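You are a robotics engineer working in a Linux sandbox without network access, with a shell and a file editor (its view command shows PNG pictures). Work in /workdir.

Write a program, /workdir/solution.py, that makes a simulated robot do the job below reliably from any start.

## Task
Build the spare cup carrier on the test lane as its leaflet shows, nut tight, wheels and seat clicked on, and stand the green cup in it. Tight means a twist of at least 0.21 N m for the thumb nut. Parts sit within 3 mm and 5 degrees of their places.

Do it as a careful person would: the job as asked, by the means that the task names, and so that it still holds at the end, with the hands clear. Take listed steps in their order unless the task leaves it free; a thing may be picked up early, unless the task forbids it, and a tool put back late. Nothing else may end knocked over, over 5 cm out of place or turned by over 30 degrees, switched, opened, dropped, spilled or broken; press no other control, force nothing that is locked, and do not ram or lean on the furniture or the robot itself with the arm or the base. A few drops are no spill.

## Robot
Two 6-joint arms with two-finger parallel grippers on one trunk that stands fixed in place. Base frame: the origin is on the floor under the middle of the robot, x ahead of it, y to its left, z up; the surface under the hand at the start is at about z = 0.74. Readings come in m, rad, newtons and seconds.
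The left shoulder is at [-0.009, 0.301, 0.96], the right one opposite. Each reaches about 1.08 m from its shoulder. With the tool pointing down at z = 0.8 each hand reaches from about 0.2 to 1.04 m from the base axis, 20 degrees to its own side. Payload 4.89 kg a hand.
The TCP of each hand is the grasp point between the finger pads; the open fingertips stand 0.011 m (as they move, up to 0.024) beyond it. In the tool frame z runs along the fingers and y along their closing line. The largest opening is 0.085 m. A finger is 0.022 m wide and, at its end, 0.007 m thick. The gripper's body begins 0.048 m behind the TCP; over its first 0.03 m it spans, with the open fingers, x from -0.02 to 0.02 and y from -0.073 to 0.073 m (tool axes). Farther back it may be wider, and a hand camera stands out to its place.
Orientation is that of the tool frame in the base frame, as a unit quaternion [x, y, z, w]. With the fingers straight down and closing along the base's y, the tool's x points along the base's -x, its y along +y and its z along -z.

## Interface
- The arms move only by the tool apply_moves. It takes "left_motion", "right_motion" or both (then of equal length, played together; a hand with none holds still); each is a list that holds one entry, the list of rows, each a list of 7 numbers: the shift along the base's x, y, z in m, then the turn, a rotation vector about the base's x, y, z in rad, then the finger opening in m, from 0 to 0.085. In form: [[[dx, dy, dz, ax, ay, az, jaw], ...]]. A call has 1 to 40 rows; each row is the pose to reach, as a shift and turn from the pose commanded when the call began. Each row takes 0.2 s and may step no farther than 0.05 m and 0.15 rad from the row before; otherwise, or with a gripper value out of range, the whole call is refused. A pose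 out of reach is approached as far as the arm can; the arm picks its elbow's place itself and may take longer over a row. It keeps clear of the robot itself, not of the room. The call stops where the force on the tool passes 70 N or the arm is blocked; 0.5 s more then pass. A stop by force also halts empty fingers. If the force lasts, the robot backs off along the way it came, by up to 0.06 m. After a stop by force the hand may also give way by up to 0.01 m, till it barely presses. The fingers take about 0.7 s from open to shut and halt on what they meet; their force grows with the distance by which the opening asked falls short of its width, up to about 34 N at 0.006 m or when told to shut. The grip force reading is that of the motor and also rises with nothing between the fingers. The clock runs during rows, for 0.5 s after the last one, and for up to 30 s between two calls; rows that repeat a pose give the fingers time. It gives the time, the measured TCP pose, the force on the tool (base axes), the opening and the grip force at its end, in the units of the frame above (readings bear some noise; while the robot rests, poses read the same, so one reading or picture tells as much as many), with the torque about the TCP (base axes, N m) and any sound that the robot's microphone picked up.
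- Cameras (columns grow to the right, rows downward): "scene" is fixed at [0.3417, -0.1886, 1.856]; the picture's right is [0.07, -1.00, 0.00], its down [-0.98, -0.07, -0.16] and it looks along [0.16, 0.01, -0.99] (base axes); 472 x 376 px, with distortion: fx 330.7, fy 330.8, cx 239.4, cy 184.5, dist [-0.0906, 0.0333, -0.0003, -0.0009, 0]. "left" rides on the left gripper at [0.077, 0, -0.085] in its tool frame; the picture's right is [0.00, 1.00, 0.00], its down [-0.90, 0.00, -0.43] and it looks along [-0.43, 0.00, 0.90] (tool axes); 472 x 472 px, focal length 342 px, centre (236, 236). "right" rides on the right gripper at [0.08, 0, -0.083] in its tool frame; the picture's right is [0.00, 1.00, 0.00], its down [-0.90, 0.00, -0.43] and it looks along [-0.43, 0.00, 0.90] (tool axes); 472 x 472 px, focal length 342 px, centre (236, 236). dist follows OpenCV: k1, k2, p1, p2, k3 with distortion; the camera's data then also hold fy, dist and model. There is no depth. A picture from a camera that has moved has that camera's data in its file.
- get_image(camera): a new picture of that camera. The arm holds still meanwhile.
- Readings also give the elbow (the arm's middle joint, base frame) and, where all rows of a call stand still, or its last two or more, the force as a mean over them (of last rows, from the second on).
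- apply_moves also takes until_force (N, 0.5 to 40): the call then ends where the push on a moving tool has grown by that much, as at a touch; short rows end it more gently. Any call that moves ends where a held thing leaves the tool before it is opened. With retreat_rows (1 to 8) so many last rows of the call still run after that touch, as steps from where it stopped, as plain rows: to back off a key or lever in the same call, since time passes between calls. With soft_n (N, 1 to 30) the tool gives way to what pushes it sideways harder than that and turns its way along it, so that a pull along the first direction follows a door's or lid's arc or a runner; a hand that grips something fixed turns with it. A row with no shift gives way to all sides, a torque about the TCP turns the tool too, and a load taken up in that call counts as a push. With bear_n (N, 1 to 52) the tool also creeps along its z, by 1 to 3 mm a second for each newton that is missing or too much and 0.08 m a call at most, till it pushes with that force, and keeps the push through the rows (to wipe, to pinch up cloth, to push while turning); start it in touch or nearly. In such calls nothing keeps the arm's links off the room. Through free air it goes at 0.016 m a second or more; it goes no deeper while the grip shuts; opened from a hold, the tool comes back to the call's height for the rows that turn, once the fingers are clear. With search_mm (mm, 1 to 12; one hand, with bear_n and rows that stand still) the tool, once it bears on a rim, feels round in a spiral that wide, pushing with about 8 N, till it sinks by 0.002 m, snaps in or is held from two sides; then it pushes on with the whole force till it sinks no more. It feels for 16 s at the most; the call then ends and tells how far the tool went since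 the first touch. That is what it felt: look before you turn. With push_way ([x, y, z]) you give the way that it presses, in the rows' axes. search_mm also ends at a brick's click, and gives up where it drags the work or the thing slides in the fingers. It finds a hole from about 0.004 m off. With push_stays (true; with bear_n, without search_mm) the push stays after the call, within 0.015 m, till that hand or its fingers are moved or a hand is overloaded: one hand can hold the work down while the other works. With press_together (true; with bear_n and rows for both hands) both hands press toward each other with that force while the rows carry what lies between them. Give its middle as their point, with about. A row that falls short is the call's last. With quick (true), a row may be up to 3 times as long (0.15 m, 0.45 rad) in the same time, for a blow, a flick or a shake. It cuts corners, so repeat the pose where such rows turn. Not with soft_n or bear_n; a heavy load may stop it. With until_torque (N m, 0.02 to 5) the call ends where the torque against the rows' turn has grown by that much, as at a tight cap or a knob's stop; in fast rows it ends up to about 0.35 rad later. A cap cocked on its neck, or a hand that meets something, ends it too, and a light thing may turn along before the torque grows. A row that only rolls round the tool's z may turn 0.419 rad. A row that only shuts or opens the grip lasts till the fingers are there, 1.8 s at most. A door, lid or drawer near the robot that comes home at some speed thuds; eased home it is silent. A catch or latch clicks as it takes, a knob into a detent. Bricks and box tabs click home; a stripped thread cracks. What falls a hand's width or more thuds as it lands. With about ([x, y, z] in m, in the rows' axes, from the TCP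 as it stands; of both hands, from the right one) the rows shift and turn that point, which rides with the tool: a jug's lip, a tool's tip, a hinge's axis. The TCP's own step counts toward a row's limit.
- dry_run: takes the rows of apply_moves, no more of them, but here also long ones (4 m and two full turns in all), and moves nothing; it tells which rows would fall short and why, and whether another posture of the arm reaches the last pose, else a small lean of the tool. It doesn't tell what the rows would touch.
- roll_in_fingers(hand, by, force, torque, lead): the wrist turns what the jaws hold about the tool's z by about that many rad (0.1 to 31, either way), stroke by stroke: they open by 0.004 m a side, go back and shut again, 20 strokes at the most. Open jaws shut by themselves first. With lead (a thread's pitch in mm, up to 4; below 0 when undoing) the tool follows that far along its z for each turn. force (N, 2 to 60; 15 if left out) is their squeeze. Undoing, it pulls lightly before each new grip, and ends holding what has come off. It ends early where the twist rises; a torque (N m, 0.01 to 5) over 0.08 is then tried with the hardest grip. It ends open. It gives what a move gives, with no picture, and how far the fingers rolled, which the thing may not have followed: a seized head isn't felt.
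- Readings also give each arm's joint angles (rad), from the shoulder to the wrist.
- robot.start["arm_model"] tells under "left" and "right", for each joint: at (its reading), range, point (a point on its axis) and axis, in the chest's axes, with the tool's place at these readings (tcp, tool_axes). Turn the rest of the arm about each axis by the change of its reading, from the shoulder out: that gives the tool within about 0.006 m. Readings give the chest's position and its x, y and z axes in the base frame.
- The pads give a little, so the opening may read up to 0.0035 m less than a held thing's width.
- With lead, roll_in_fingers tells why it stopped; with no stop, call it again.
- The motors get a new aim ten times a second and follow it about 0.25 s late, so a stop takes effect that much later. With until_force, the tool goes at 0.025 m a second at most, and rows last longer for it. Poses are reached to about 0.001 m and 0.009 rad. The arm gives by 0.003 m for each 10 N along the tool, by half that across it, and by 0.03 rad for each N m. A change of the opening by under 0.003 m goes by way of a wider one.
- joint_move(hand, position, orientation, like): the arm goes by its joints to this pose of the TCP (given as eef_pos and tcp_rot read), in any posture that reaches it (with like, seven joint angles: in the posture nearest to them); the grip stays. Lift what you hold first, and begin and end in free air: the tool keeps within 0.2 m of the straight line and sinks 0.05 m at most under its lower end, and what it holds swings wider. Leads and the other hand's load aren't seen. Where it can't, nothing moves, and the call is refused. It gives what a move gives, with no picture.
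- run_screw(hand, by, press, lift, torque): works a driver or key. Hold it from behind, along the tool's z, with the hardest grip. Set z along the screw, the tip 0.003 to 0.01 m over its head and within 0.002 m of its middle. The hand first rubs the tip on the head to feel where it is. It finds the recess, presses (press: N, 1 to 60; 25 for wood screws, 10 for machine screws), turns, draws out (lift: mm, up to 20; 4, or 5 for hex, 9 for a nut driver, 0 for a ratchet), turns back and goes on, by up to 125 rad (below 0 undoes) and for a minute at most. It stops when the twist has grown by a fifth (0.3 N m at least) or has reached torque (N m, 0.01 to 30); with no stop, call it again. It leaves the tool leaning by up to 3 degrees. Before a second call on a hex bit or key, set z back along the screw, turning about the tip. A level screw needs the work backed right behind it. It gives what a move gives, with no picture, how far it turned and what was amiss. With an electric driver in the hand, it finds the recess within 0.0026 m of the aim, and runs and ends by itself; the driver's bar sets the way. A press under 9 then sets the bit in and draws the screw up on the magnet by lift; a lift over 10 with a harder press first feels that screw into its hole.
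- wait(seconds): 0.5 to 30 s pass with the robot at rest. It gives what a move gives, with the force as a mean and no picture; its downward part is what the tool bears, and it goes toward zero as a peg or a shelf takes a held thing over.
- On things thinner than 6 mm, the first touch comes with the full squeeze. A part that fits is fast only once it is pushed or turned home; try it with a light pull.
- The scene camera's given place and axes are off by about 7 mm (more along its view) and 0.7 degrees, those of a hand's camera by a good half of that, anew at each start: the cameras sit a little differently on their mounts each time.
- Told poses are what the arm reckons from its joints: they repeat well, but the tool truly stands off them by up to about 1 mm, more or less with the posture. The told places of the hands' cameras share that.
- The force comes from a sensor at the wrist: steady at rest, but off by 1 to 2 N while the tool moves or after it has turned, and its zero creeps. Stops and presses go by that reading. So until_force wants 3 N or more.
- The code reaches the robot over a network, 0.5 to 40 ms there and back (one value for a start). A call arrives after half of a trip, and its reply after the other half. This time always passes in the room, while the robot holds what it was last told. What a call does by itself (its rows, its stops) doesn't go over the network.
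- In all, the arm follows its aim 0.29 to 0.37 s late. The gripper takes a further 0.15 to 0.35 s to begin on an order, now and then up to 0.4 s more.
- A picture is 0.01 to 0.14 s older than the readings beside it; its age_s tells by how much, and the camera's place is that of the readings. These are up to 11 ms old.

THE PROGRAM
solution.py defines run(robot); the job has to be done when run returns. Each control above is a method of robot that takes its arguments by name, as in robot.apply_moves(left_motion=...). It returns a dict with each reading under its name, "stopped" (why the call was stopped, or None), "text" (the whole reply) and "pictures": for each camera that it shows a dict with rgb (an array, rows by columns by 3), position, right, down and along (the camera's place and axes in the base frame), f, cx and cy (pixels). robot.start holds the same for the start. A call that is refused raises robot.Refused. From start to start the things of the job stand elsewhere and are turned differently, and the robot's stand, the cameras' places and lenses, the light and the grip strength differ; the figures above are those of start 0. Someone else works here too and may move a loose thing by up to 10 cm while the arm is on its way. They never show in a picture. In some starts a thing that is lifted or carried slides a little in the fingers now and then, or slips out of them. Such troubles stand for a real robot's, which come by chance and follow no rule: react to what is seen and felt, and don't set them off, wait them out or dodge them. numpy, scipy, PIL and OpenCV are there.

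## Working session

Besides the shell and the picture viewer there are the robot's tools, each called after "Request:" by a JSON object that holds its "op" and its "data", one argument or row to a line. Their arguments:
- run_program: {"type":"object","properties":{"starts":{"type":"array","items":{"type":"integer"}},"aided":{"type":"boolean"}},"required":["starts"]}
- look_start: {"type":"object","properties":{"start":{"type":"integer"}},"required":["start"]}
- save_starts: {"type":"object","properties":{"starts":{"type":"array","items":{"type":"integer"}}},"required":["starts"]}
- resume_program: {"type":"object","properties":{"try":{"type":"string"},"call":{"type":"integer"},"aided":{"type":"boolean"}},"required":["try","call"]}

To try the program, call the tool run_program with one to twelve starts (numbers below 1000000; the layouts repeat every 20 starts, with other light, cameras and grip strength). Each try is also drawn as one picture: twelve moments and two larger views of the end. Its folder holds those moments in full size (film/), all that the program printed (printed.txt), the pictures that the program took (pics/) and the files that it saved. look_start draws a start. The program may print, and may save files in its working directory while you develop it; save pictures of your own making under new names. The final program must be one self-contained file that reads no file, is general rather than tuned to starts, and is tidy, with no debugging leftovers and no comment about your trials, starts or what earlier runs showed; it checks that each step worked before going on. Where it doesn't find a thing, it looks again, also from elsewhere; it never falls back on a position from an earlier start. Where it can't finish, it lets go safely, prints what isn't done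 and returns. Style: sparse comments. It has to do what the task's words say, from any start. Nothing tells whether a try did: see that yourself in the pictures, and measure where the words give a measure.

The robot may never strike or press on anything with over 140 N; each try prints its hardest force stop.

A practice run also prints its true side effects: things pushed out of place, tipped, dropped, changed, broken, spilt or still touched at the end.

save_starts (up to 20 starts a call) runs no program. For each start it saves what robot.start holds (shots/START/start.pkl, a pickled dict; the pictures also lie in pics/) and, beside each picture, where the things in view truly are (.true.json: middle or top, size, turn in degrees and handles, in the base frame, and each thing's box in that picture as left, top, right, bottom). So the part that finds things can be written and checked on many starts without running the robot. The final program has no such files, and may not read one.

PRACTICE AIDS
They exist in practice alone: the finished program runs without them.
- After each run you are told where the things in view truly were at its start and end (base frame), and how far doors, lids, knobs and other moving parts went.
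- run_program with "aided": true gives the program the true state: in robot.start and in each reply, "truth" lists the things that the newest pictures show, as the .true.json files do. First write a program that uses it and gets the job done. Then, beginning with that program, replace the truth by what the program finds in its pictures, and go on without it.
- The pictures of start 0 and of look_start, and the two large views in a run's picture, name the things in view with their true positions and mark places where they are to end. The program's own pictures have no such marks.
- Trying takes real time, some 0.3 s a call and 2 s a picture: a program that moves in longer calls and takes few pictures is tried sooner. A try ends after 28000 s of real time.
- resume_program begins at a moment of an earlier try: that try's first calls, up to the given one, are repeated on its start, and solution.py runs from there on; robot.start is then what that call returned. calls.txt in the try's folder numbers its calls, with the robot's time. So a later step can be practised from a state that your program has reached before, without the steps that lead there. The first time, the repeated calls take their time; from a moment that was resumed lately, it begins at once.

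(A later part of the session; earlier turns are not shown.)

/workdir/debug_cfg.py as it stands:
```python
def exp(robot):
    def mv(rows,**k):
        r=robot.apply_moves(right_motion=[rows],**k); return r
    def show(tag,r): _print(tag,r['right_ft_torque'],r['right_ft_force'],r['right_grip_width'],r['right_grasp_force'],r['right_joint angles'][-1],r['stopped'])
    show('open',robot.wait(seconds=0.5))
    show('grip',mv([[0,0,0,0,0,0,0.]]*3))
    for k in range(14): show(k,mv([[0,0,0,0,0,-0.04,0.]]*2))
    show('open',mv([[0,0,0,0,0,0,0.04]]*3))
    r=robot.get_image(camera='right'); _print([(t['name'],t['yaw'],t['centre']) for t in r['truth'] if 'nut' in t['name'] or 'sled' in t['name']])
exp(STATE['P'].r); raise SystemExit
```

```bash
cd /workdir && : > debug_cfg.py && wc -l src/*.py && cat src/a_geom.py src/b_parts.py
```

```text
  189 src/a_geom.py
   48 src/b_parts.py
  185 src/c_vision.py
  207 src/d_arm.py
  128 src/e_room.py
  201 src/f_bench.py
  175 src/g_scout.py
  168 src/h_grasps.py
  125 src/i_job.py
  202 src/j_build.py
   10 src/y_run.py
  149 src/z_debug.py
 1787 total
"""Builds the spare cup carrier on the test lane and stands the green cup in it."""
import functools
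import heapq
import itertools

import cv2
import numpy as np
from scipy import ndimage
from scipy.optimize import least_squares
from scipy.spatial.transform import Rotation

MM = 0.001
TABLE = 0.74
UP = np.array([0.0, 0.0, 1.0])


def turn(vector):
    return cv2.Rodrigues(np.asarray(vector, float))[0]


def turn_of(matrix):
    return Rotation.from_matrix(matrix).as_rotvec()


def spin(yaw):
    return turn(yaw * UP)


def wrap(angle, period=2 * np.pi):
    return (angle + period / 2) % period - period / 2


def norm(vector):
    return np.linalg.norm(vector, axis=-1)


class Pose:
    def __init__(self, p, R=None):
        self.p = np.array(p, float)
        self.R = np.eye(3) if R is None else R

    def __mul__(self, other):
        return Pose(self(other.p), self.R @ other.R)

    def __call__(self, points):
        return np.asarray(points) @ self.R.T + self.p

    def inv(self):
        return Pose(-self.p @ self.R, self.R.T)

    def moved(self, shift, rotvec=(0, 0, 0)):
        return Pose(self.p + shift, turn(rotvec) @ self.R)

    def spun(self, yaw):
        return Pose(self.p, self.R @ spin(yaw))

    def at_height(self, z):
        return Pose([*self.p[:2], z], self.R)

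    @property
    def yaw(self):
        return np.arctan2(self.R[1, 0], self.R[0, 0])

    @property
    def tilt(self):
        return np.arccos(np.clip(self.R[2, 2], -1, 1))


def circle(centre, radius, z):
    count = int(np.clip(radius / MM * 2.9, 18, 110))
    a = (np.arange(count) + 0.5) * 2 * np.pi / count
    c, s, o = np.cos(a), np.sin(a), np.zeros(count)
    return np.c_[centre[0] + radius * c, centre[1] + radius * s, z + o], np.c_[-s, c, o]


def segment(a, b):
    a, b = np.array(a, float), np.array(b, float)
    count = int(np.clip(norm(b - a) / MM * 0.37, 2, 45))
    k = (np.arange(count)[:, None] + 0.5) / count
    return a + k * (b - a), np.tile((b - a) / norm(b - a), (count, 1))


class Tube:
    """An upright cylinder with a bore, in mm; foot and throat are its radii at the bottom if it tapers."""

    def __init__(self, r, z0, z1, at=(0, 0), bore=0, foot=None, throat=None, holes=()):
        self.r, self.z0, self.z1, self.bore = r * MM, z0 * MM, z1 * MM, bore * MM
        self.foot, self.throat = (foot or r) * MM, (throat or bore) * MM
        self.at = np.array(at) * MM
        self.holes = np.reshape(holes, (-1, 3)) * MM

    def gap(self, P):
        """Roughly the distance of points from the solid, below zero inside it."""
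        z = P[..., 2]
        down = np.clip((self.z1 - z) / (self.z1 - self.z0), 0, 1)
        d = np.hypot(P[..., 0] - self.at[0], P[..., 1] - self.at[1])
        side = d - self.r - (self.foot - self.r) * down
        if self.bore:
            side = np.maximum(side, self.bore + (self.throat - self.bore) * down - d)
        return pierced(self, P, side)

    def outlines(self):
        rims = [circle(self.at, self.r, self.z1), circle(self.at, self.foot, self.z0)]
        if self.bore:
            rims += [circle(self.at, self.bore, self.z1), circle(self.at, self.throat, self.z0)]
        return rims + [circle(h[:2], h[2], self.z1) for h in self.holes]

    def flanks(self, eye):
        away = eye[:2] - self.at
        slope = (self.r - self.foot) / (self.z1 - self.z0)
        level = self.foot + slope * (eye[2] - self.z0)
        if norm(away) < 1.3 * level or self.z1 - self.z0 < 7 * MM:
            return []
        lines = []
        for side in (-1, 1):
            a = np.arctan2(away[1], away[0]) + side * np.arccos(level / norm(away))
            out = np.array([np.cos(a), np.sin(a)])
            lines.append(segment([*(self.at + self.foot * out), self.z0], [*(self.at + self.r * out), self.z1]))
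        return lines


class Slab:
    """An upright box given by its half sides, in mm."""

    def __init__(self, hx, hy, z0, z1, at=(0, 0), corner=0, holes=()):
        self.half, self.z0, self.z1 = np.array([hx, hy]) * MM, z0 * MM, z1 * MM
        self.at, self.corner = np.array(at) * MM, corner * MM
        self.holes = np.reshape(holes, (-1, 3)) * MM

    def gap(self, P):
        x = np.abs(P[..., 0] - self.at[0]) - self.half[0] + self.corner
        y = np.abs(P[..., 1] - self.at[1]) - self.half[1] + self.corner
        side = np.hypot(np.maximum(x, 0), np.maximum(y, 0)) + np.minimum(np.maximum(x, y), 0)
        return pierced(self, P, side - self.corner)

    def outlines(self):
        (x, y), (hx, hy), c = self.at, self.half, self.corner
        lines = [circle(h[:2], h[2], self.z1) for h in self.holes]
        for z in (self.z1, self.z0) if self.z1 - self.z0 > 2 * MM else (self.z1,):
            for s in (-1, 1):
                lines.append(segment([x - hx + c, y + s * hy, z], [x + hx - c, y + s * hy, z]))
                lines.append(segment([x + s * hx, y - hy + c, z], [x + s * hx, y + hy - c, z]))
        return lines

    def flanks(self, eye):
        return []


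def pierced(solid, P, side):
    for x, y, r in solid.holes:
        side = np.maximum(side, r - np.hypot(P[..., 0] - x, P[..., 1] - y))
    return np.maximum(side, np.maximum(solid.z0 - P[..., 2], P[..., 2] - solid.z1))


class Shape:
    def __init__(self, *solids, ray_steps=28):
        self.solids, self.ray_steps = solids, ray_steps
        self.rims = [line for s in solids for line in s.outlines()]
        self.points = np.vstack([P for P, _ in self.rims])
        self.low, self.high = self.points[:, 2].min(), self.points[:, 2].max()
        self.tops = [(P, along) for s in solids for P, along in s.outlines()
                     if P[0, 2] == s.z1 and (self.gap(P + 1.5 * MM * UP) > 0.5 * MM).mean() > 0.5]
        self.reach = norm(self.points[:, :2]).max()
        self.round = all(isinstance(s, Tube) and not s.at.any() and not len(s.holes) for s in solids)

    def gap(self, P):
        return np.min([s.gap(P) for s in self.solids], axis=0)

    def hides(self, P, eye):
        """Which points this shape hides from the eye, all in its own frame."""
        ray = eye - P
        ray /= norm(ray)[:, None]
        middle = (self.high + self.low) / 2 * UP
        ball = np.hypot(self.reach, (self.high - self.low) / 2)
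        along = np.sum((middle - P) * ray, axis=1)
        chord = np.sqrt(np.maximum(ball ** 2 - norm(middle - P) ** 2 + along ** 2, 0))
        first, last = np.maximum(along - chord, 0), along + chord
        rise = np.where(np.abs(ray[:, 2]) < 1e-6, 1e-6, ray[:, 2])
        ends = np.sort(np.c_[self.low - P[:, 2], self.high - P[:, 2]] / rise[:, None], axis=1)
        first, last = np.maximum(first, ends[:, 0]), np.minimum(last, ends[:, 1])
        hidden = last > first
        if hidden.any():
            t = first[hidden, None] + (last - first)[hidden, None] * np.linspace(0.02, 0.98, self.ray_steps)
            hidden[hidden] = (self.gap(P[hidden, None] + t[..., None] * ray[hidden, None]) < -0.2 * MM).any(axis=1)
        return hidden

    def edges(self, eye):
        lines = self.rims + [line for s in self.solids for line in s.flanks(eye)]
        return np.vstack([p for p, _ in lines]), np.vstack([t for _, t in lines])


SIDES = (-1, 1)
CORNERS = [(60 * a, 50 * b) for a in SIDES for b in SIDES]
SHAPES = {
    'lane': Shape(Slab(112.5, 67, 0, 13.6),
                  *[Slab(112.5, 5, 14, 23.7, (0, 40 * s)) for s in SIDES],
                  *[Slab(112.5, 2, 14, 35, (0, 65 * s)) for s in SIDES],
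                  Slab(112.3, 16, 13, 14.4),
                  *[Tube(2.8, 14.4, 20, (14 * s, 0)) for s in SIDES],
                  *[Slab(9.2, 11.3, 0, 3.5, (121.7 * s, 0)) for s in SIDES]),
    'clamp': Shape(Slab(45, 13, 0, 9.8, corner=4, holes=[(14 * s, 0, 3.7) for s in SIDES]),
                   *[Tube(5, 9.8, 41.8, (33 * s, 0)) for s in SIDES]),
    'sled': Shape(Slab(69.5, 59.5, 0, 6.4, corner=9, holes=[(33 * s, 0, 5.7) for s in SIDES]),
                  Tube(44.1, 6.4, 8, bore=42.6), Tube(8, 6.6, 27.3), Tube(3.4, 27.3, 41),
                  *[Tube(2.9, 6.6, 19, at) for at in CORNERS]),
    'wheel': Shape(Tube(10.8, 0.7, 13.8, bore=3.7)),
    'seal': Shape(Tube(56.9, 0.3, 4.9, bore=45)),
    'drum': Shape(Tube(60.8, 0.8, 37.8, bore=56.8),
                  Tube(56.8, 0, 4.3, bore=8.5, holes=[(33 * s, 0, 5.8) for s in SIDES]),
                  Tube(12.7, 4.5, 17.8, bore=8.5),
                  *[Tube(10.4, 4.3, 9.8, (0, 38 * s), bore=8) for s in SIDES]),
    'nut': Shape(Tube(13.5, 0.4, 14, bore=4.6)),
    'weight': Shape(Tube(12.2, 0.2, 21.8, bore=6.1)),
    'slug': Shape(Tube(6.9, 0.6, 25.9)),
    'seat': Shape(Tube(56, 0, 6), Tube(60.8, 6, 7.7), Tube(46, 10.7, 28, bore=35.5, foot=47.5, throat=33.9)),
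    'cup': Shape(Tube(44.7, 103.4, 105.4, bore=42.1), Tube(42.7, 0, 103.4, bore=41.8, foot=29.6, throat=28.7),
                 ray_steps=110),
    'rest': Shape(*[Slab(5, 52.5, 0, 9.7, (25 * s, 0)) for s in SIDES], Slab(20, 5, 0, 6)),
    'leaflet': Shape(Slab(155, 210, -1, 0, (155, 0))),
}


def fingertip(jaw):
    """How far the fingertips stand beyond the TCP."""
    return np.sqrt((57.15 * MM) ** 2 - (jaw / 2 - 5.5 * MM) ** 2) - 32.85 * MM


def finger_sections(jaw, side):
    """Cross-sections of one finger and its links from the tip back, as corners in the tool frame."""
    tip, face = fingertip(jaw) / MM, jaw / 2 / MM
    inward = face - 6
    cuts = [(tip, 11, face, face + 7.5), (tip - 12, 11, face, face + 11), (tip - 37, 11, face, face + 14),
            (tip - 39, 14, face, face + 15), (tip - 45, 14, face, face + 28),
            (tip - 53, 14, face - 0.15 * inward, face + 33), (tip - 60, 19.5, face - 0.3 * inward, min(face + 40, 73)),
            (-78, 20, 6, 73)]
    return np.array([[(x, side * a, z), (x, side * b, z), (-x, side * b, z), (-x, side * a, z)]
                     for z, x, a, b in cuts]) * MM
```

```bash
cd /workdir && cat src/c_vision.py src/d_arm.py
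```

```text
def camera_pose(picture):
    axes = np.array([picture['right'], picture['down'], picture['along']]).T
    return Pose(picture['position'], Rotation.from_matrix(axes).as_matrix())


class View:
    """One picture of a hand's camera, with its edges."""

    def __init__(self, picture, arm):
        self.reported, self.arm, self.jaw = camera_pose(picture), arm, arm.width
        self.f, self.centre = picture['f'], np.array([picture['cx'], picture['cy']]) - 0.5
        rgb = np.asarray(picture['rgb'], np.float32)[..., :3]
        self.log = cv2.GaussianBlur(np.log(rgb + 12), (0, 0), 0.6)
        smooth = cv2.GaussianBlur(self.log, (0, 0), 0.6)
        slope = cv2.Sobel(smooth, -1, 1, 0, scale=1 / 8) + 1j * cv2.Sobel(smooth, -1, 0, 1, scale=1 / 8)
        doubled = np.mean(slope ** 2, axis=2)
        size = np.sqrt(np.abs(doubled))
        grain = cv2.medianBlur(np.clip(size * 2000, 0, 255).astype(np.uint8), 31) / np.float32(2000)
        grain = np.hypot(np.minimum(grain, 0.03), 0.004)
        crest = np.maximum(size - 0.8 * cv2.GaussianBlur(size, (0, 0), 2.5), 0) ** 2
        self.lines = np.complex64(doubled / (size ** 2 + 1e-12) * crest / (crest + (1.5 * grain) ** 2))
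        self.grain = np.float16(grain)
        self.light = np.float16(np.clip(cv2.GaussianBlur(rgb.mean(axis=2), (0, 0), 4) / 50, 0.1, 1))
        self.free = self.beside_fingers()

    @property
    def told(self):
        return Pose(self.reported.p + self.arm.offset, self.reported.R)

    @property
    def pose(self):
        return self.told * self.arm.mount_error

    @property
    def tool(self):
        return self.told * self.arm.mount.inv()

    def pixels(self, P):
        q = self.pose.inv()(P)
        return q[..., :2] / np.maximum(q[..., 2:], 0.01) * self.f + self.centre

    def beside_fingers(self):
        free = np.zeros(self.light.shape, np.uint8)
        free[2:-25, 2:-2] = 1
        for side in SIDES:
            cuts = self.pixels(self.tool(finger_sections(self.jaw, side))).round().astype(np.int32)
            for pair in zip(cuts, cuts[1:]):
                cv2.fillConvexPoly(free, cv2.convexHull(np.vstack(pair)), 0)
        return cv2.erode(free, np.ones((7, 7) if self.arm.calibrated else (25, 9), np.uint8))

    def at(self, image, uv):
        col = np.clip(np.rint(uv[..., 0]).astype(int), 0, image.shape[1] - 1)
        row = np.clip(np.rint(uv[..., 1]).astype(int), 0, image.shape[0] - 1)
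        return image[row, col]

    def sees(self, P, others=()):
        seen = self.at(self.free, self.pixels(P)) > 0
        for shape, pose in others:
            if seen.any():
                seen[seen] = ~shape.hides(pose.inv()(P[seen]), pose.inv()(self.pose.p))
        return seen

    def edges(self, shape, pose, others=()):
        """The visible edge points of a shape, with their pixels and their normals in the picture."""
        P, along = shape.edges(pose.inv()(self.pose.p))
        P, along = pose(P), along @ pose.R.T
        seen = self.sees(P, [(shape, pose), *others])
        P, uv = P[seen], self.pixels(P[seen])
        way = self.pixels(P + 1e-4 * along[seen]) - uv
        return P, uv, way[:, ::-1] * [-1, 1] / norm(way)[:, None]

    def seek(self, uv, normal, span):
        """How far along each normal the picture's edge lies, and how clear it is."""
        steps = np.arange(-span - 1, span + 1.01, 0.5)
        along = normal[:, ::-1] * [-1, 1]
        profile = 0
        for aside in (-1.5, 0, 1.5):
            grid = uv[:, None] + steps[:, None] * normal[:, None] + aside * along[:, None]
            profile = profile + cv2.remap(self.log, grid.astype(np.float32), None, cv2.INTER_CUBIC) / 3
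        slope, steps = norm(profile[:, 2:] - profile[:, :-2]), steps[2:-2]
        before, here, after = slope[:, :-2], slope[:, 1:-1], slope[:, 2:]
        merit = ((here >= after) & (here > before)) * np.minimum(here, 0.5) * np.exp(-1.4 * (steps / span) ** 2)
        best = np.arange(len(uv)), merit.argmax(axis=1)
        a, b, c = before[best], here[best], after[best]
        shift = steps[best[1]] + np.clip(0.25 * (a - c) / np.minimum(a - 2 * b + c, -1e-6), -0.5, 0.5)
        return shift, (merit[best] > 0) * b ** 2 / (b ** 2 + 0.08 ** 2 + (5 * self.at(self.grain, uv)) ** 2)

    def plan_lines(self):
        """Edge directions as they would run on a level plane, and how much each pixel counts."""
        rows, cols = np.indices(self.light.shape, np.float32)
        angle = np.angle(self.lines) / 2
        c, s = np.cos(angle), np.sin(angle)
        lean = -(c * (cols - self.centre[0]) + s * (rows - self.centre[1])) / self.f
        normal = np.dstack([c, s, lean]) @ self.pose.R[:2].T
        lines = np.abs(self.lines) * np.exp(2j * np.arctan2(normal[..., 1], normal[..., 0]))
        weight = self.free * np.float32(self.light)
        return np.dstack([lines.real * weight, lines.imag * weight, weight]).astype(np.float32)


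def support(shape, pose, views, others=(), shifts=np.zeros((1, 3))):
    """For each shift of the shape, how well the pictures show its edges (1 at best)."""
    total, count = np.zeros(len(shifts)), np.full(len(shifts), 3.0)
    for view in views:
        P, _, normal = view.edges(shape, pose, others)
        uv = view.pixels(P + shifts[:, None])
        weight = view.at(view.free, uv) * np.float32(view.at(view.light, uv))
        chamfer = (0.35 * MM * view.f / norm(P - view.pose.p))[:, None] * normal
        agreement = [(view.at(view.lines, uv + k * chamfer) * (normal @ [1, -1j]) ** 2).real for k in (-1, 0, 1)]
        total += np.sum(weight * np.max(agreement, axis=0), axis=1)
        count += weight.sum(axis=1)
    return total / count


def fit(shape, pose, views, loose, others=(), spans=(3, 2.5, 2, 1.5, 1.5), axes=np.eye(3), prior=None):
    """Moves a shape onto the pictures' edges; loose tells how far it may shift and turn about the axes."""
    frame = np.kron(np.eye(2), axes)
    stiffness = frame @ np.diag(1 / np.square(loose)) @ frame.T
    prior = prior or pose
    for span in spans:
        H, g = stiffness.copy(), stiffness @ np.r_[prior.p - pose.p, turn_of(prior.R @ pose.R.T)]
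        for view in views:
            P, uv, normal = view.edges(shape, pose, others)
            if len(P) < 4:
                continue
            shift, weight = view.seek(uv, normal, span)
            weight *= 0.4 / (1 + (shift / (0.4 * span)) ** 2)
            q = view.pose.inv()(P)
            pull = np.c_[normal, -np.sum(normal * q[:, :2], axis=1) / q[:, 2]] * view.f / q[:, 2:] @ view.pose.R.T
            J = np.c_[pull, np.cross(P - pose.p, pull)]
            H += J.T @ (J * weight[:, None])
            g += J.T @ (weight * shift)
        step = np.linalg.solve(H, g)
        pose = pose.moved(step[:3], step[3:])
    return pose, H


class Plan:
    """The edges of several pictures laid over each other on level planes."""

    def __init__(self, views, low, high, cell):
        self.views = [(view, view.plan_lines()) for view in views]
        self.low, self.cell = np.array(low, float), cell
        self.size = np.ceil((np.array(high) - low) / cell).astype(int)
        self.levels = {}

    def level(self, z):
        if z not in self.levels:
            total = np.zeros((*self.size, 3), np.float32)
            for view, lines in self.views:
                camera = np.array([[view.f, 0, view.centre[0]], [0, view.f, view.centre[1]], [0, 0, 1]])
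                plane = np.c_[[0, self.cell, 0], [self.cell, 0, 0], np.r_[self.low, z] - view.pose.p]
                warp = camera @ view.pose.R.T @ plane
                blurred = cv2.GaussianBlur(lines, (0, 0), 0.4 * self.cell * view.f / abs(plane[2, 2]))
                ahead = np.add.outer(warp[2, 1] * np.arange(self.size[0]), warp[2, 0] * np.arange(self.size[1]))
                total += (ahead + warp[2, 2] > 0)[..., None] * cv2.warpPerspective(
                    blurred, warp, tuple(self.size[::-1]), flags=cv2.INTER_LINEAR | cv2.WARP_INVERSE_MAP)
            self.levels[z] = total / np.maximum(total[..., 2:], 0.5)
        return self.levels[z]

    def match(self, rims, base, yaw):
        """How well level rims, turned by yaw, fit the edges at each place."""
        reach = int(max(norm(P[:, :2]).max() for P, _ in rims) / self.cell) + 2
        stamps = {}
        for P, along in rims:
            stamp = stamps.setdefault(round(base + P[0, 2], 3), np.zeros((2 * reach + 1,) * 2 + (3,), np.float32))
            cells = np.rint(P @ spin(yaw).T / self.cell).astype(int) + reach
            doubled = -((along[:, 0] + 1j * along[:, 1]) * np.exp(1j * yaw)) ** 2
            np.add.at(stamp, (cells[:, 0], cells[:, 1]), np.c_[doubled.real, doubled.imag, np.ones(len(P))])
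        real, imag, seen = (sum(cv2.filter2D(self.level(z)[..., k], -1, stamp[..., k], borderType=cv2.BORDER_CONSTANT)
                                for z, stamp in stamps.items()) for k in range(3))
        return (real + imag) / np.maximum(seen, 0.6 * sum(len(P) for P, _ in rims))

    def search(self, rims, base, yaws, count, apart):
        """The best few places for level rims."""
        best, turned = np.full(self.size, -1.0), np.zeros(self.size)
        for yaw in yaws:
            score = self.match(rims, base, yaw)
            turned[score > best] = yaw
            best = np.maximum(best, score)
        peaks = np.argwhere((best == ndimage.maximum_filter(best, int(apart / self.cell) | 1)) & (best > 0.1))
        peaks = sorted(map(tuple, peaks), key=lambda cell: -best[cell])[:count]
        return [(best[cell], Pose([*(self.low + self.cell * np.array(cell)), base], spin(turned[cell])))
                for cell in peaks]


class Trouble(Exception):
    """Something went otherwise than planned."""


class Misplaced(Trouble):
    """A part is not where it was taken to be."""


class Failure(Exception):
    """The job cannot go on."""


OPEN = 0.085
DOWN = np.diag([-1.0, 1.0, -1.0])
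BALL = np.array([way for way in itertools.product((-1, 0, 1), repeat=3) if np.abs(way).sum() in (1, 3)], float)
BALL /= norm(BALL)[:, None]


def attitude(yaw, lean=0.0, roll=0.0):
    """The tool pointing down, leant about its closing line (camera up) and rolled across it."""
    return spin(yaw) @ turn([roll, 0, 0]) @ turn([0, lean, 0]) @ DOWN


def swing_and_yaw(R):
    axis = np.cross(-UP, R[:, 2])
    swing = axis / max(norm(axis), 1e-9) * np.arctan2(norm(axis), -R[2, 2])
    return swing, Pose((0, 0, 0), turn(-swing) @ R @ DOWN).yaw


def straight(start, end, step=0.04):
    shift, rotvec = end.p - start.p, turn_of(end.R @ start.R.T)
    count = int(max(1, np.ceil(norm(shift) / step), np.ceil(norm(rotvec) / 0.1)))
    return [start.moved(shift * k / count, rotvec * k / count) for k in range(1, count + 1)]


def sweep(start, end, laps, timing):
    """A straight way on which the tool turns early, evenly or late, with some extra laps of yaw."""
    (swing0, yaw0), (swing1, yaw1) = swing_and_yaw(start.R), swing_and_yaw(end.R)
    yaw = wrap(yaw1 - yaw0) + 2 * np.pi * laps
    share = 1.0 if timing == 0 else 0.5
    count = int(max(1, np.ceil(norm(end.p - start.p) / 0.035), np.ceil((abs(yaw) + norm(swing1 - swing0)) / 0.13 / share)))
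    poses = []
    for k in np.arange(1, count + 1) / count:
        done = np.clip((k - 0.5 * (timing > 0)) / share, 0, 1)
        R = turn(swing0 + done * (swing1 - swing0)) @ attitude(yaw0 + done * yaw)
        poses.append(Pose(start.p + k * (end.p - start.p), R))
    return poses


@functools.lru_cache(None)
def hand_points(jaw_mm):
    """Points on the fingers, and on the rest of the gripper, in the tool frame."""
    points = []
    for side in SIDES:
        cuts = finger_sections(jaw_mm * MM, side)
        for low, high in zip(cuts, cuts[1:]):
            for k in np.arange(0, 1, 4 * MM / (low[0, 2] - high[0, 2])):
                a, b, c, d = low + k * (high - low)
                for s, t in itertools.product(np.linspace(0, 1, 3), np.linspace(0, 1, 7)):
                    if s != 0.5 or t in (0, 1) or not points or (k == 0 and low is cuts[0]):
                        points.append((a + s * (b - a)) * (1 - t) + (d + s * (c - d)) * t)
    palm = [(x, y, -48) for x in (-20, 0, 20) for y in np.linspace(-40, 40, 7)]
    body = [(r * np.cos(a), r * np.sin(a), z) for r, z in ((30, -66), (40, -78), (43, -90), (43, -110), (43, -135))
            for a in np.linspace(0, 2 * np.pi, 14, endpoint=False)]
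    camera = [np.add(at, radius * BALL) for at, radius in (((50, 0, -105), 18), ((84, 0, -97), 26))]
    return np.array(points), np.vstack([palm, body, *camera]) * MM


def hand_outline(jaw, load=None):
    """A few points on the fingers and on what they hold, in the tool frame."""
    fingers, rest = hand_points(round(jaw / MM))
    return np.vstack([fingers[::9], rest[:21], *([] if load is None else [load[::3]])])


class Arm:
    def __init__(self, robot, side):
        self.robot, self.side = robot, side
        self.inward = 1 if side == 'right' else -1
        self.base = np.add(robot.start['chest position'], robot.start['arm_model'][side]['point'][0])
        self.offset, self.snaps = np.zeros(3), 0
        self.load, self.in_hand, self.holds, self.held_width = None, None, False, 0
        self.note(robot.start)
        self.jaw = OPEN
        self.calibrated, self.mount_error = False, Pose((0, 0, 0))
        self.mount = self.pose.inv() * camera_pose(robot.start['pictures'][side])
        self.home = Pose(self.base + [0.29, 0.08 * self.inward - 0.04, 0.1], attitude(0))
        self.keep_off = np.zeros((0, 3))

    def note(self, reply):
        side = self.side
        turned = Rotation.from_quat(reply[side + '_tcp_rot']).as_matrix()
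        self.pose = self.aim = Pose(reply[side + '_eef_pos'] + self.offset, turned)
        self.width, self.stopped, self.text = reply[side + '_grip_width'], reply['stopped'] or '', reply['text']
        self.holds &= self.width > self.held_width - 2.5 * MM and 'left the tool' not in self.stopped
        self.snaps += any(line.startswith('heard') and 'snap' in line for line in self.text.splitlines())

    def take(self, thing, in_hand):
        self.load, self.in_hand, self.holds, self.held_width = thing, in_hand, True, self.width

    def unload(self):
        """Takes note that the load is no longer in the hand."""
        self.load.pose = self.pose * self.in_hand
        self.load, self.holds = None, False

    def check_grip(self):
        if not self.holds:
            raise Trouble(f'the {self.load.kind} has slipped out of the fingers')

    @property
    def load_points(self):
        return self.load and self.in_hand(self.load.shape.points)

    def load_above(self, goal):
        return self.pose(self.in_hand.p)[2] - goal.p[2]

    @property
    def outline(self):
        return hand_outline(max(self.jaw, self.width), self.load_points)

    def rebase(self, offset):
        self.offset, self.base = offset, self.base + offset
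        self.pose = self.aim = self.aim.moved(offset)

    def look(self):
        return View(self.robot.get_image(camera=self.side)['pictures'][self.side], self)

    def play(self, poses, **options):
        """Runs poses as the rows of one call and tells whether it came to their end."""
        rows = [[*map(float, pose.p - self.aim.p), *map(float, turn_of(pose.R @ self.aim.R.T)), float(self.jaw)]
                for pose in poses]
        self.note(self.robot.apply_moves(**{self.side + '_motion': [rows]}, **options))
        if 'out of reach' in self.text:
            self.stopped = self.stopped or 'out of reach'
        if not self.stopped and 'bear_n' not in options:
            lag = self.pose.p - poses[-1].p, turn_of(self.pose.R @ poses[-1].R.T)
            share = 0.4 if norm(lag[0]) < 1.5 * MM and norm(lag[1]) < 0.02 else 0
            self.aim = poses[-1].moved(share * lag[0], share * lag[1])
        return not self.stopped

    def follow(self, poses, **options):
        while poses:
            angles = [norm(turn_of(pose.R @ self.aim.R.T)) for pose in poses[:40]]
            count = next((k for k, angle in enumerate(angles) if angle > 1.9), len(angles))
            if not self.play(poses[:count], **options):
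                return False
            poses = poses[count:]
        return True

    def move(self, poses):
        goal = poses[-1]
        if self.follow(poses) and norm(self.pose.p - goal.p) > 1.2 * MM:
            if self.play([self.aim] * 3) and norm(self.pose.p - goal.p) > 1.2 * MM:
                self.aim = self.pose
                self.follow(straight(self.aim, goal))
        if self.stopped or norm(self.pose.p - goal.p) > 5 * MM:
            self.aim = self.pose
            raise Trouble(f'the {self.side} arm did not get through ({self.stopped})')

    def feel(self, goal, force, step=2 * MM):
        """Moves to the goal until something is touched, and tells whether that happened."""
        return not self.follow(straight(self.aim, goal, step), until_force=force)

    def press(self, force, **options):
        """Pushes straight down and ends barely touching."""
        if self.play([self.aim] * 8, bear_n=force, push_way=[0, 0, -1], **options):
            self.feel(self.aim.moved(-6 * MM * UP), 3, step=MM)

    def screw(self, angle, pitch, **options):
        self.note(self.robot.roll_in_fingers(hand=self.side, by=angle, lead=np.sign(angle) * pitch, **options))
        self.jaw = self.width

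    def withdraw(self, pose):
        self.move(straight(self.aim, pose, 0.012))

    def grip(self, jaw):
        self.jaw = jaw
        self.play([self.aim])

    def joints(self, pose):
        """The elbow and wrist points and the last joint's angle for a tool pose, or None out of reach."""
        third = pose.p - 0.242 * pose.R[:, 2]
        x, y = (third - self.base)[:2]
        if np.hypot(x, y) < 0.25:
            return None
        heading = np.arctan2(y, x) - self.inward * np.arcsin(0.134 / np.hypot(x, y))
        ahead, across = spin(heading).T[:2]
        axis = np.cross(pose.R[:, 2], across)
        if norm(axis) < 0.35:
            return None
        axis /= norm(axis)
        second = third - 0.1 * axis
        first = second - self.inward * 0.127 * across
        out, up = (first - self.base) @ ahead, first[2] - self.base[2]
        stretch = np.hypot(out, up)
        twist = np.arctan2(np.cross(axis, pose.R[:, 0]) @ pose.R[:, 2], -axis @ pose.R[:, 0])
        if not 0.18 < stretch < 0.811 or abs(twist) > 2.98:
            return None
        rise = np.arctan2(up, out) + np.arccos((0.425 ** 2 + stretch ** 2 - 0.392 ** 2) / (0.85 * stretch))
        elbow = self.base + 0.425 * (np.cos(rise) * ahead + np.sin(rise) * UP)
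        spine = [elbow + k * (first - elbow) for k in np.linspace(0, 1, 7)]
        spine += [(first + second) / 2, second, second - 0.015 * axis, third, third - 0.015 * pose.R[:, 2],
                  third + 0.06 * pose.R[:, 2]]
        if (norm(self.keep_off[:, None] - [*spine, pose([0, 0, -0.06]), pose(self.mount.p)]) < 0.14).any():
            return None
        return np.array(spine), twist, stretch
```

```bash
cd /workdir && cat src/e_room.py src/f_bench.py
```

```text
TOPPLED = 0.7


class Thing:
    def __init__(self, kind, pose):
        self.kind, self.shape, self.pose = kind, SHAPES[kind], pose
        self.fixed = self.askew = False

    @property
    def toppled(self):
        return self.pose.tilt > TOPPLED

    @property
    def body(self):
        return self.shape, self.pose

    @property
    def points(self):
        return self.pose(self.shape.points)

    def gaps(self, other):
        return other.shape.gap(other.pose.inv()(self.points))

    def overlaps(self, other):
        a, b = (cv2.convexHull(np.float32(thing.points[:, :2] / MM)) for thing in (self, other))
        return cv2.intersectConvexConvex(a, b)[0] > 0.3 * min(cv2.contourArea(a), cv2.contourArea(b))


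class Relief:
    """Height maps of all that stands in the room, widened by several margins."""
    LOW, SIZE = np.array([-0.1, -0.95]), (1500, 1800)

    def __init__(self, things, walls, leaflet, headroom):
        height = np.full(self.SIZE, TABLE, np.float32)
        for thing in things:
            self.draw(height, thing, hollow=thing.pose.tilt < 0.1)
        for point, outward in walls:
            along = np.cross(UP, outward)
            self.fill(height, [point + a * along + b * outward for a in (-3, 3) for b in (-8 * MM, 3)], 3.0)
        if leaflet is not None:
            half = leaflet.shape.solids[0].half
            for up in np.arange(0, 2 * half[0], 5 * MM):
                strip = leaflet.pose([(up + a, s * (half[1] + 6 * MM), 0) for a in (-5 * MM, 0.1) for s in SIDES])
                self.fill(height, strip, leaflet.pose([up + 10 * MM, 0, 0])[2])
        self.close = cv2.dilate(height, cv2.getStructuringElement(cv2.MORPH_CROSS, (3, 3)))
        height = np.maximum(height, np.float32(TABLE + headroom))  # for parts whose places are not known
        self.easy = cv2.dilate(height, cv2.getStructuringElement(cv2.MORPH_ELLIPSE, (9, 9)))
        for thing in things:
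            self.draw(height, thing, hollow=False)
        self.wide = cv2.dilate(height, np.ones((19, 19), np.uint8))
        walled = height > 2
        self.aloft = np.maximum(cv2.dilate(np.where(walled, 0, height), np.ones((35, 35), np.uint8)), self.easy)
        for thing in things:
            if not thing.fixed:  # someone may have moved it since it was seen
                self.fill(self.aloft, circle(thing.pose.p, thing.shape.reach + 0.11, 0)[0], thing.points[:, 2].max())

    def cells(self, P):
        return (np.asarray(P)[..., :2] - self.LOW) / MM

    def fill(self, height, outline, z, hole=None):
        cells = self.cells(outline)
        low = np.clip(np.floor(cells.min(axis=0)).astype(int), 0, self.SIZE)
        high = np.clip(np.ceil(cells.max(axis=0)).astype(int) + 1, 0, self.SIZE)
        if (high <= low).any():
            return
        mask = np.zeros(high - low, np.uint8)
        for points, value in ((outline, 1), (hole, 0)):
            if points is not None:
                corners = np.rint((self.cells(points) - low)[:, ::-1] * 8).astype(np.int32)
                cv2.fillConvexPoly(mask, cv2.convexHull(corners), value, shift=3)
        patch = height[low[0]:high[0], low[1]:high[1]]
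        patch[mask > 0] = np.maximum(patch[mask > 0], z)

    def draw(self, height, thing, hollow):
        for solid in thing.shape.solids:
            outline = thing.pose(np.vstack([P for P, _ in solid.outlines()]))
            bore = getattr(solid, 'bore', 0) * hollow
            hole = thing.pose(circle(solid.at, bore - 0.5 * MM, solid.z1)[0]) if bore > 0.02 else None
            self.fill(height, outline, outline[:, 2].max(), hole)

    def above(self, height, P):
        cells = np.clip(np.rint(self.cells(P)).astype(int), 0, np.subtract(self.SIZE, 1))
        return np.min(P[..., 2] - height[cells[..., 0], cells[..., 1]])

    def admits(self, arm, pose, jaw):
        """What it costs to have the hand at this pose, or None where it cannot be."""
        joints = arm.joints(pose)
        if joints is None or self.above(self.wide, joints[0][:, None] + 0.052 * BALL) < 5 * MM:
            return None
        fingers, rest = map(pose, hand_points(round(jaw / MM)))
        if self.above(self.close, fingers) < 0.3 * MM or self.above(self.wide, rest) < 3 * MM:
            return None
        cramped = self.above(self.easy, fingers) < 0.3 * MM
        return 0.6 * cramped + 20 * max(joints[2] - 0.79, 0) + max(abs(joints[1]) - 2.5, 0)

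    def lets_pass(self, arm, poses, hand=None):
        """Whether the arm is free at these poses and, if the hand's outline is given, that is above everything."""
        rest, last = hand_points(round(OPEN / MM))[1], None
        for pose in poses:
            joints = arm.joints(pose)
            if joints is None or (last is not None and abs(joints[1] - last) > 1):
                return False
            last = joints[1]
            if self.above(self.easy, np.vstack([*(joints[0][:, None] + 0.05 * BALL), pose(rest)])) < 0:
                return False
            if hand is not None and (self.above(self.aloft, pose(hand)) < 12 * MM
                                     or self.above(self.aloft, pose(rest)) < 5 * MM):
                return False
        return True

    def way(self, arm, start, goal, hand):
        """Poses that lead up, over everything and down to the goal, or None."""
        lowest = min(start.p[2], goal.p[2])
        for level in np.arange(lowest, max(start.p[2], goal.p[2], 1.0) + 0.02, 0.015):
            a, b = (pose.at_height(max(level, pose.p[2])) for pose in (start, goal))
            if not (self.lets_pass(arm, [a], hand) and self.lets_pass(arm, [b], hand)):
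                continue
            up = straight(start, a, 0.025) if a.p[2] > start.p[2] else []
            down = straight(b, goal, 0.025) if b.p[2] > goal.p[2] else []
            if not (self.lets_pass(arm, [*up, a]) and self.lets_pass(arm, [b, *down])):
                break
            for timing, laps in itertools.product((0, -1, 1), (0, -1, 1)):
                over = sweep(a, b, laps, timing)
                if len(over) < 110 and self.lets_pass(arm, [a, *over], hand):
                    return up + over + down
        return None


LANE = SHAPES['lane']
ATTITUDES = [attitude(*np.radians(angles)) for angles in
             itertools.product(np.arange(0, 360, 20), (-20, -2, 18, 38), (-22, 0, 22))]


def angle_between(A, B):
    return np.arccos(np.clip((np.sum(A * B) - 1) / 2, -1, 1))


def match_lane(view, pose):
    """Where one picture puts the lane, starting from a place up to 0.03 m off, and how sure that is."""
    for reach, step in ((30 * MM, 1.5 * MM), (6 * MM, 1 * MM)):
        grid = np.arange(-reach, reach + 1e-6, step)
        shifts = np.array(list(itertools.product(grid, grid[np.abs(grid) < 0.02], (-6 * MM, 0, 6 * MM)))) @ pose.R.T
        pose = pose.moved(shifts[support(LANE, pose, [view], shifts=shifts).argmax()])
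        pose, H = fit(LANE, pose, [view], [.01, .01, .01, .02, .02, .05], spans=(4, 3, 2, 2))
        along = np.outer(np.arange(-0.03, 0.03, 0.5 * MM), pose.R[:, 0])
        pose = pose.moved(along[support(LANE, pose, [view], shifts=along).argmax()])
        pose, H = fit(LANE, pose, [view], [.01, .01, .01, .02, .02, .05], spans=(2.5, 2, 1.5, 1.5))
        if support(LANE, pose, [view])[0] > 0.5:
            break
    return pose, H, support(LANE, pose, [view])[0]


class Bench:
    """Knows where things stand and takes the hands about among them."""

    def __init__(self, robot):
        self.robot = robot
        self.left, self.right = self.arms = Arm(robot, 'left'), Arm(robot, 'right')
        self.views = [View(robot.start['pictures'][arm.side], arm) for arm in self.arms]
        self.things, self.walls = [], []
        for arm, other in (self.arms, self.arms[::-1]):
            hand = other.home([(0, 0, -0.06), (0, 0, -0.12), other.mount.p])
            arm.keep_off = np.vstack([other.joints(other.home)[0], hand])
        self.lane = self.leaflet = self.field = None
        self.active = self.right
        self.headroom = SHAPES['cup'].high
        self.drawn = None, None

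    @property
    def standing(self):
        return [thing for thing in self.things if all(arm.load is not thing for arm in self.arms)]

    @property
    def relief(self):
        state = [thing.pose for thing in self.standing], self.headroom, id(self.walls)
        if state != self.drawn[0]:
            self.drawn = state, Relief(self.standing, self.walls, self.leaflet, self.headroom)
        return self.drawn[1]

    def route(self, arm, goal, start=None, hand=None):
        relief, start, escape = self.relief, start or arm.aim, []
        hand = arm.outline if hand is None else hand
        while len(escape) < 4 and not relief.lets_pass(arm, [start]):
            start = start.moved([-0.005, 0.012 * arm.inward, 0.012])
            escape.append(start)
        poses = relief.way(arm, start, goal, hand)
        for yaw in (0, -1.5, 1.5):
            if poses is None:
                stop = Pose(arm.base + [0.42, 0.24 * arm.inward, 0.02], attitude(yaw))
                second = relief.way(arm, stop, goal, hand)
                first = second and relief.way(arm, start, stop, hand)
                poses = first + second if first else None
        return poses and escape + poses

    def park(self, arm):
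        poses = self.route(arm, arm.home)
        if poses is None:
            raise Trouble(f'the {arm.side} arm finds no way back')
        arm.move(poses)
        self.active = None

    def engage(self, arm):
        if self.active not in (None, arm):
            self.park(self.active)
        self.active = arm

    def travel(self, arm, goal):
        self.engage(arm)
        poses = self.route(arm, goal)
        if poses is None:
            raise Trouble(f'the {arm.side} arm finds no free way')
        arm.move(poses)

    def look_at(self, arm, target, distance, like=None, steer=0.25, unlike=(), slant=0.0):
        """Takes a picture of a point from about this far, with the tool turned about as asked."""
        self.engage(arm)
        like = arm.aim.R if like is None else like
        camera = arm.mount * arm.mount_error
        options = []
        for R, extra in itertools.product(ATTITUDES, (0, 0.04, 0.09)):
            ray = R @ camera.R @ [0, -0.12, 0.993]
            pose = Pose(target - (distance + extra) * ray - R @ camera.p, R)
            cost = 2.5 * (np.arccos(min(-ray[2], 1)) - slant) ** 2 + steer * angle_between(R, like) + 8 * extra
            cost += sum(2 * max(1.3 - angle_between(R, view.tool.R), 0) for view in unlike)
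            options.append((cost, pose))
        relief, tries = self.relief, 0
        for _, pose in sorted(options, key=lambda option: option[0]):
            if relief.admits(arm, pose, OPEN) is None or not relief.lets_pass(arm, [pose], hand_outline(OPEN)):
                continue
            arm.jaw = OPEN
            poses, tries = self.route(arm, pose), tries + 1
            if poses:
                arm.move(poses)
                return arm.look()
            if tries > 8:
                break
        raise Trouble(f'the {arm.side} hand finds no place to look from')

    def find_lane(self):
        for shift in [None, (0, -0.1, 0.02), (0.1, 0, 0.02), (-0.15, 0.15, 0)]:
            if shift:
                self.left.move(straight(self.left.aim, self.left.aim.moved(shift)))
                self.views.append(self.left.look())
            view = self.views[-1 if shift else 0]
            plan = Plan([view], view.pose.p[:2] - [0.2, 0.45], view.pose.p[:2] + [0.55, 0.45], 3 * MM)
            places = plan.search(LANE.tops, TABLE, np.radians(np.arange(2, 180, 4)), 2, 0.05)
            pose, _, score = max((match_lane(view, pose) for _, pose in places), key=lambda m: m[2], default=(0, 0, 0))
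            if score > 0.42:
                yaw = np.pi / 2 + wrap(pose.yaw - np.pi / 2, np.pi)
                self.lane = Thing('lane', Pose([*pose.p[:2], TABLE], spin(yaw)))
                self.lane.fixed = True
                self.things.append(self.lane)
                return
        raise Trouble('the test lane was not found')

    def find_lines(self, views, low, high, length, yaw):
        plan = Plan(views, self.lane.pose.p[:2] + low, self.lane.pose.p[:2] + high, 2 * MM)
        return plan.search([segment((-length / 2, 0, 0), (length / 2, 0, 0))], TABLE,
                           yaw + np.radians([-1, 0, 1]), 12, 0.03)

    def find_walls(self, views):
        """Takes the table's right edge and the top of the leaflet as limits for the arms."""
        along, back = self.lane.pose.R[:, 0], -self.lane.pose.R[:, 1]
        lines = self.find_lines(views, (-0.4, -0.9), (0.4, -0.3), 0.24, self.lane.pose.yaw + np.pi / 2)
        edges = [pose.p for score, pose in lines if score > max(0.3, 0.75 * lines[0][0])]
        self.walls = [(max(edges, key=lambda p: p @ along), -along)] if edges else self.walls[:1]
        if self.leaflet:
            self.walls.append((self.leaflet.pose([2 * self.leaflet.shape.solids[0].half[0], 0, 0]), back))

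    def find_leaflet(self):
        lines = self.find_lines(self.views, (0.1, -0.4), (0.4, 0.4), 0.4, self.lane.pose.yaw)
        if lines and lines[0][0] > 0.22:
            shape, foot = SHAPES['leaflet'], lines[0][1]
            pose = Pose(foot.p, spin(foot.yaw - np.pi / 2) @ turn([0, -np.pi / 3, 0]))
            shifts = np.outer(np.arange(-0.15, 0.15, MM), pose.R[:, 1])
            pose = pose.moved(shifts[support(shape, pose, self.views, shifts=shifts).argmax()])
            self.leaflet = Thing('leaflet', fit(shape, pose, self.views, [.005, .005, .0005, .001, .005, .02])[0])

    def calibrate(self, arm):
        """Finds how the camera really sits on the hand, from pictures of the lane from all sides."""
        middle = self.lane.pose.p + 0.02 * UP
        heading = np.arctan2(*(middle - arm.base)[1::-1])
        views = []
        for twist, lean in ((0, 0), (-1.4, 0.65), (-2.7, 0.3), (-1.4, 0), (0, 0.6), (1.4, 0), (2.7, 0.3), (1.4, 0.6)):
            views.append(self.look_at(arm, middle, 0.23, attitude(heading + twist, lean), steer=6, unlike=views[-1:]))
        self.views += views
        self.adjust(arm, views)

    def adjust(self, arm, views):
        matches = [(view, *match_lane(view, self.lane.pose)) for view in views]
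        matches = [match[:3] for match in matches if match[3] > 0.42]
        if len(matches) < 4:
            raise Trouble(f'the {arm.side} camera does not see the lane well')
        x, told = np.zeros(12), self.lane.pose

        def misfit(x):
            error, lane = Pose(x[:3], turn(x[3:6])), told.moved(x[6:9], x[9:])
            terms = [x / [.006, .006, .006, .012, .012, .012, .02, .02, .0007, .002, .002, .05]]
            for (view, pose, _), weight in zip(matches, weights):
                expected = view.pose * (view.told * error).inv() * lane
                terms.append(weight @ np.r_[expected.p - pose.p, turn_of(expected.R @ pose.R.T)])
            return np.concatenate(terms)

        for span in (2.5, 2, 2, 1.5, 1.5, 1.5):
            slack = np.diag([0.15 * MM] * 3 + [1e-3] * 3) ** 2
            weights = [np.linalg.cholesky(np.linalg.inv(np.linalg.inv(H) + slack)).T for _, _, H in matches]
            x = least_squares(misfit, x, x_scale=1e-3, loss='soft_l1', f_scale=2.5).x
            arm.mount_error, lane = Pose(x[:3], turn(x[3:6])), told.moved(x[6:9], x[9:])
            matches = [(view, *fit(LANE, lane, [view], [1] * 6, spans=[span])) for view, _, _ in matches]
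        # Both arms take the lane for their common reference.
        first = not any(other.calibrated for other in self.arms)
        self.lane.pose = Pose([*(lane if first else told).p[:2], TABLE], spin(lane.yaw))
        arm.rebase(self.lane.pose.p - lane.p)
        arm.calibrated = True
        for view in self.views:
            view.free = view.beside_fingers()

    def survey(self):
        self.find_lane()
        self.find_walls(self.views[1:2])
        for arm, spots in ((self.left, [(0.14, 0.05), (0.16, 0.3), (-0.14, 0.28), (-0.17, 0.03)]),
                           (self.right, [(-0.17, -0.12), (0.16, -0.12), (0.2, -0.35), (0.02, -0.33), (-0.17, -0.35)])):
            self.calibrate(arm)
            for spot in spots:
                self.views.append(self.look_at(arm, self.lane.pose.p + [*spot, 0], 0.37, steer=0.1))
        self.find_leaflet()
        self.find_walls(self.views)
```

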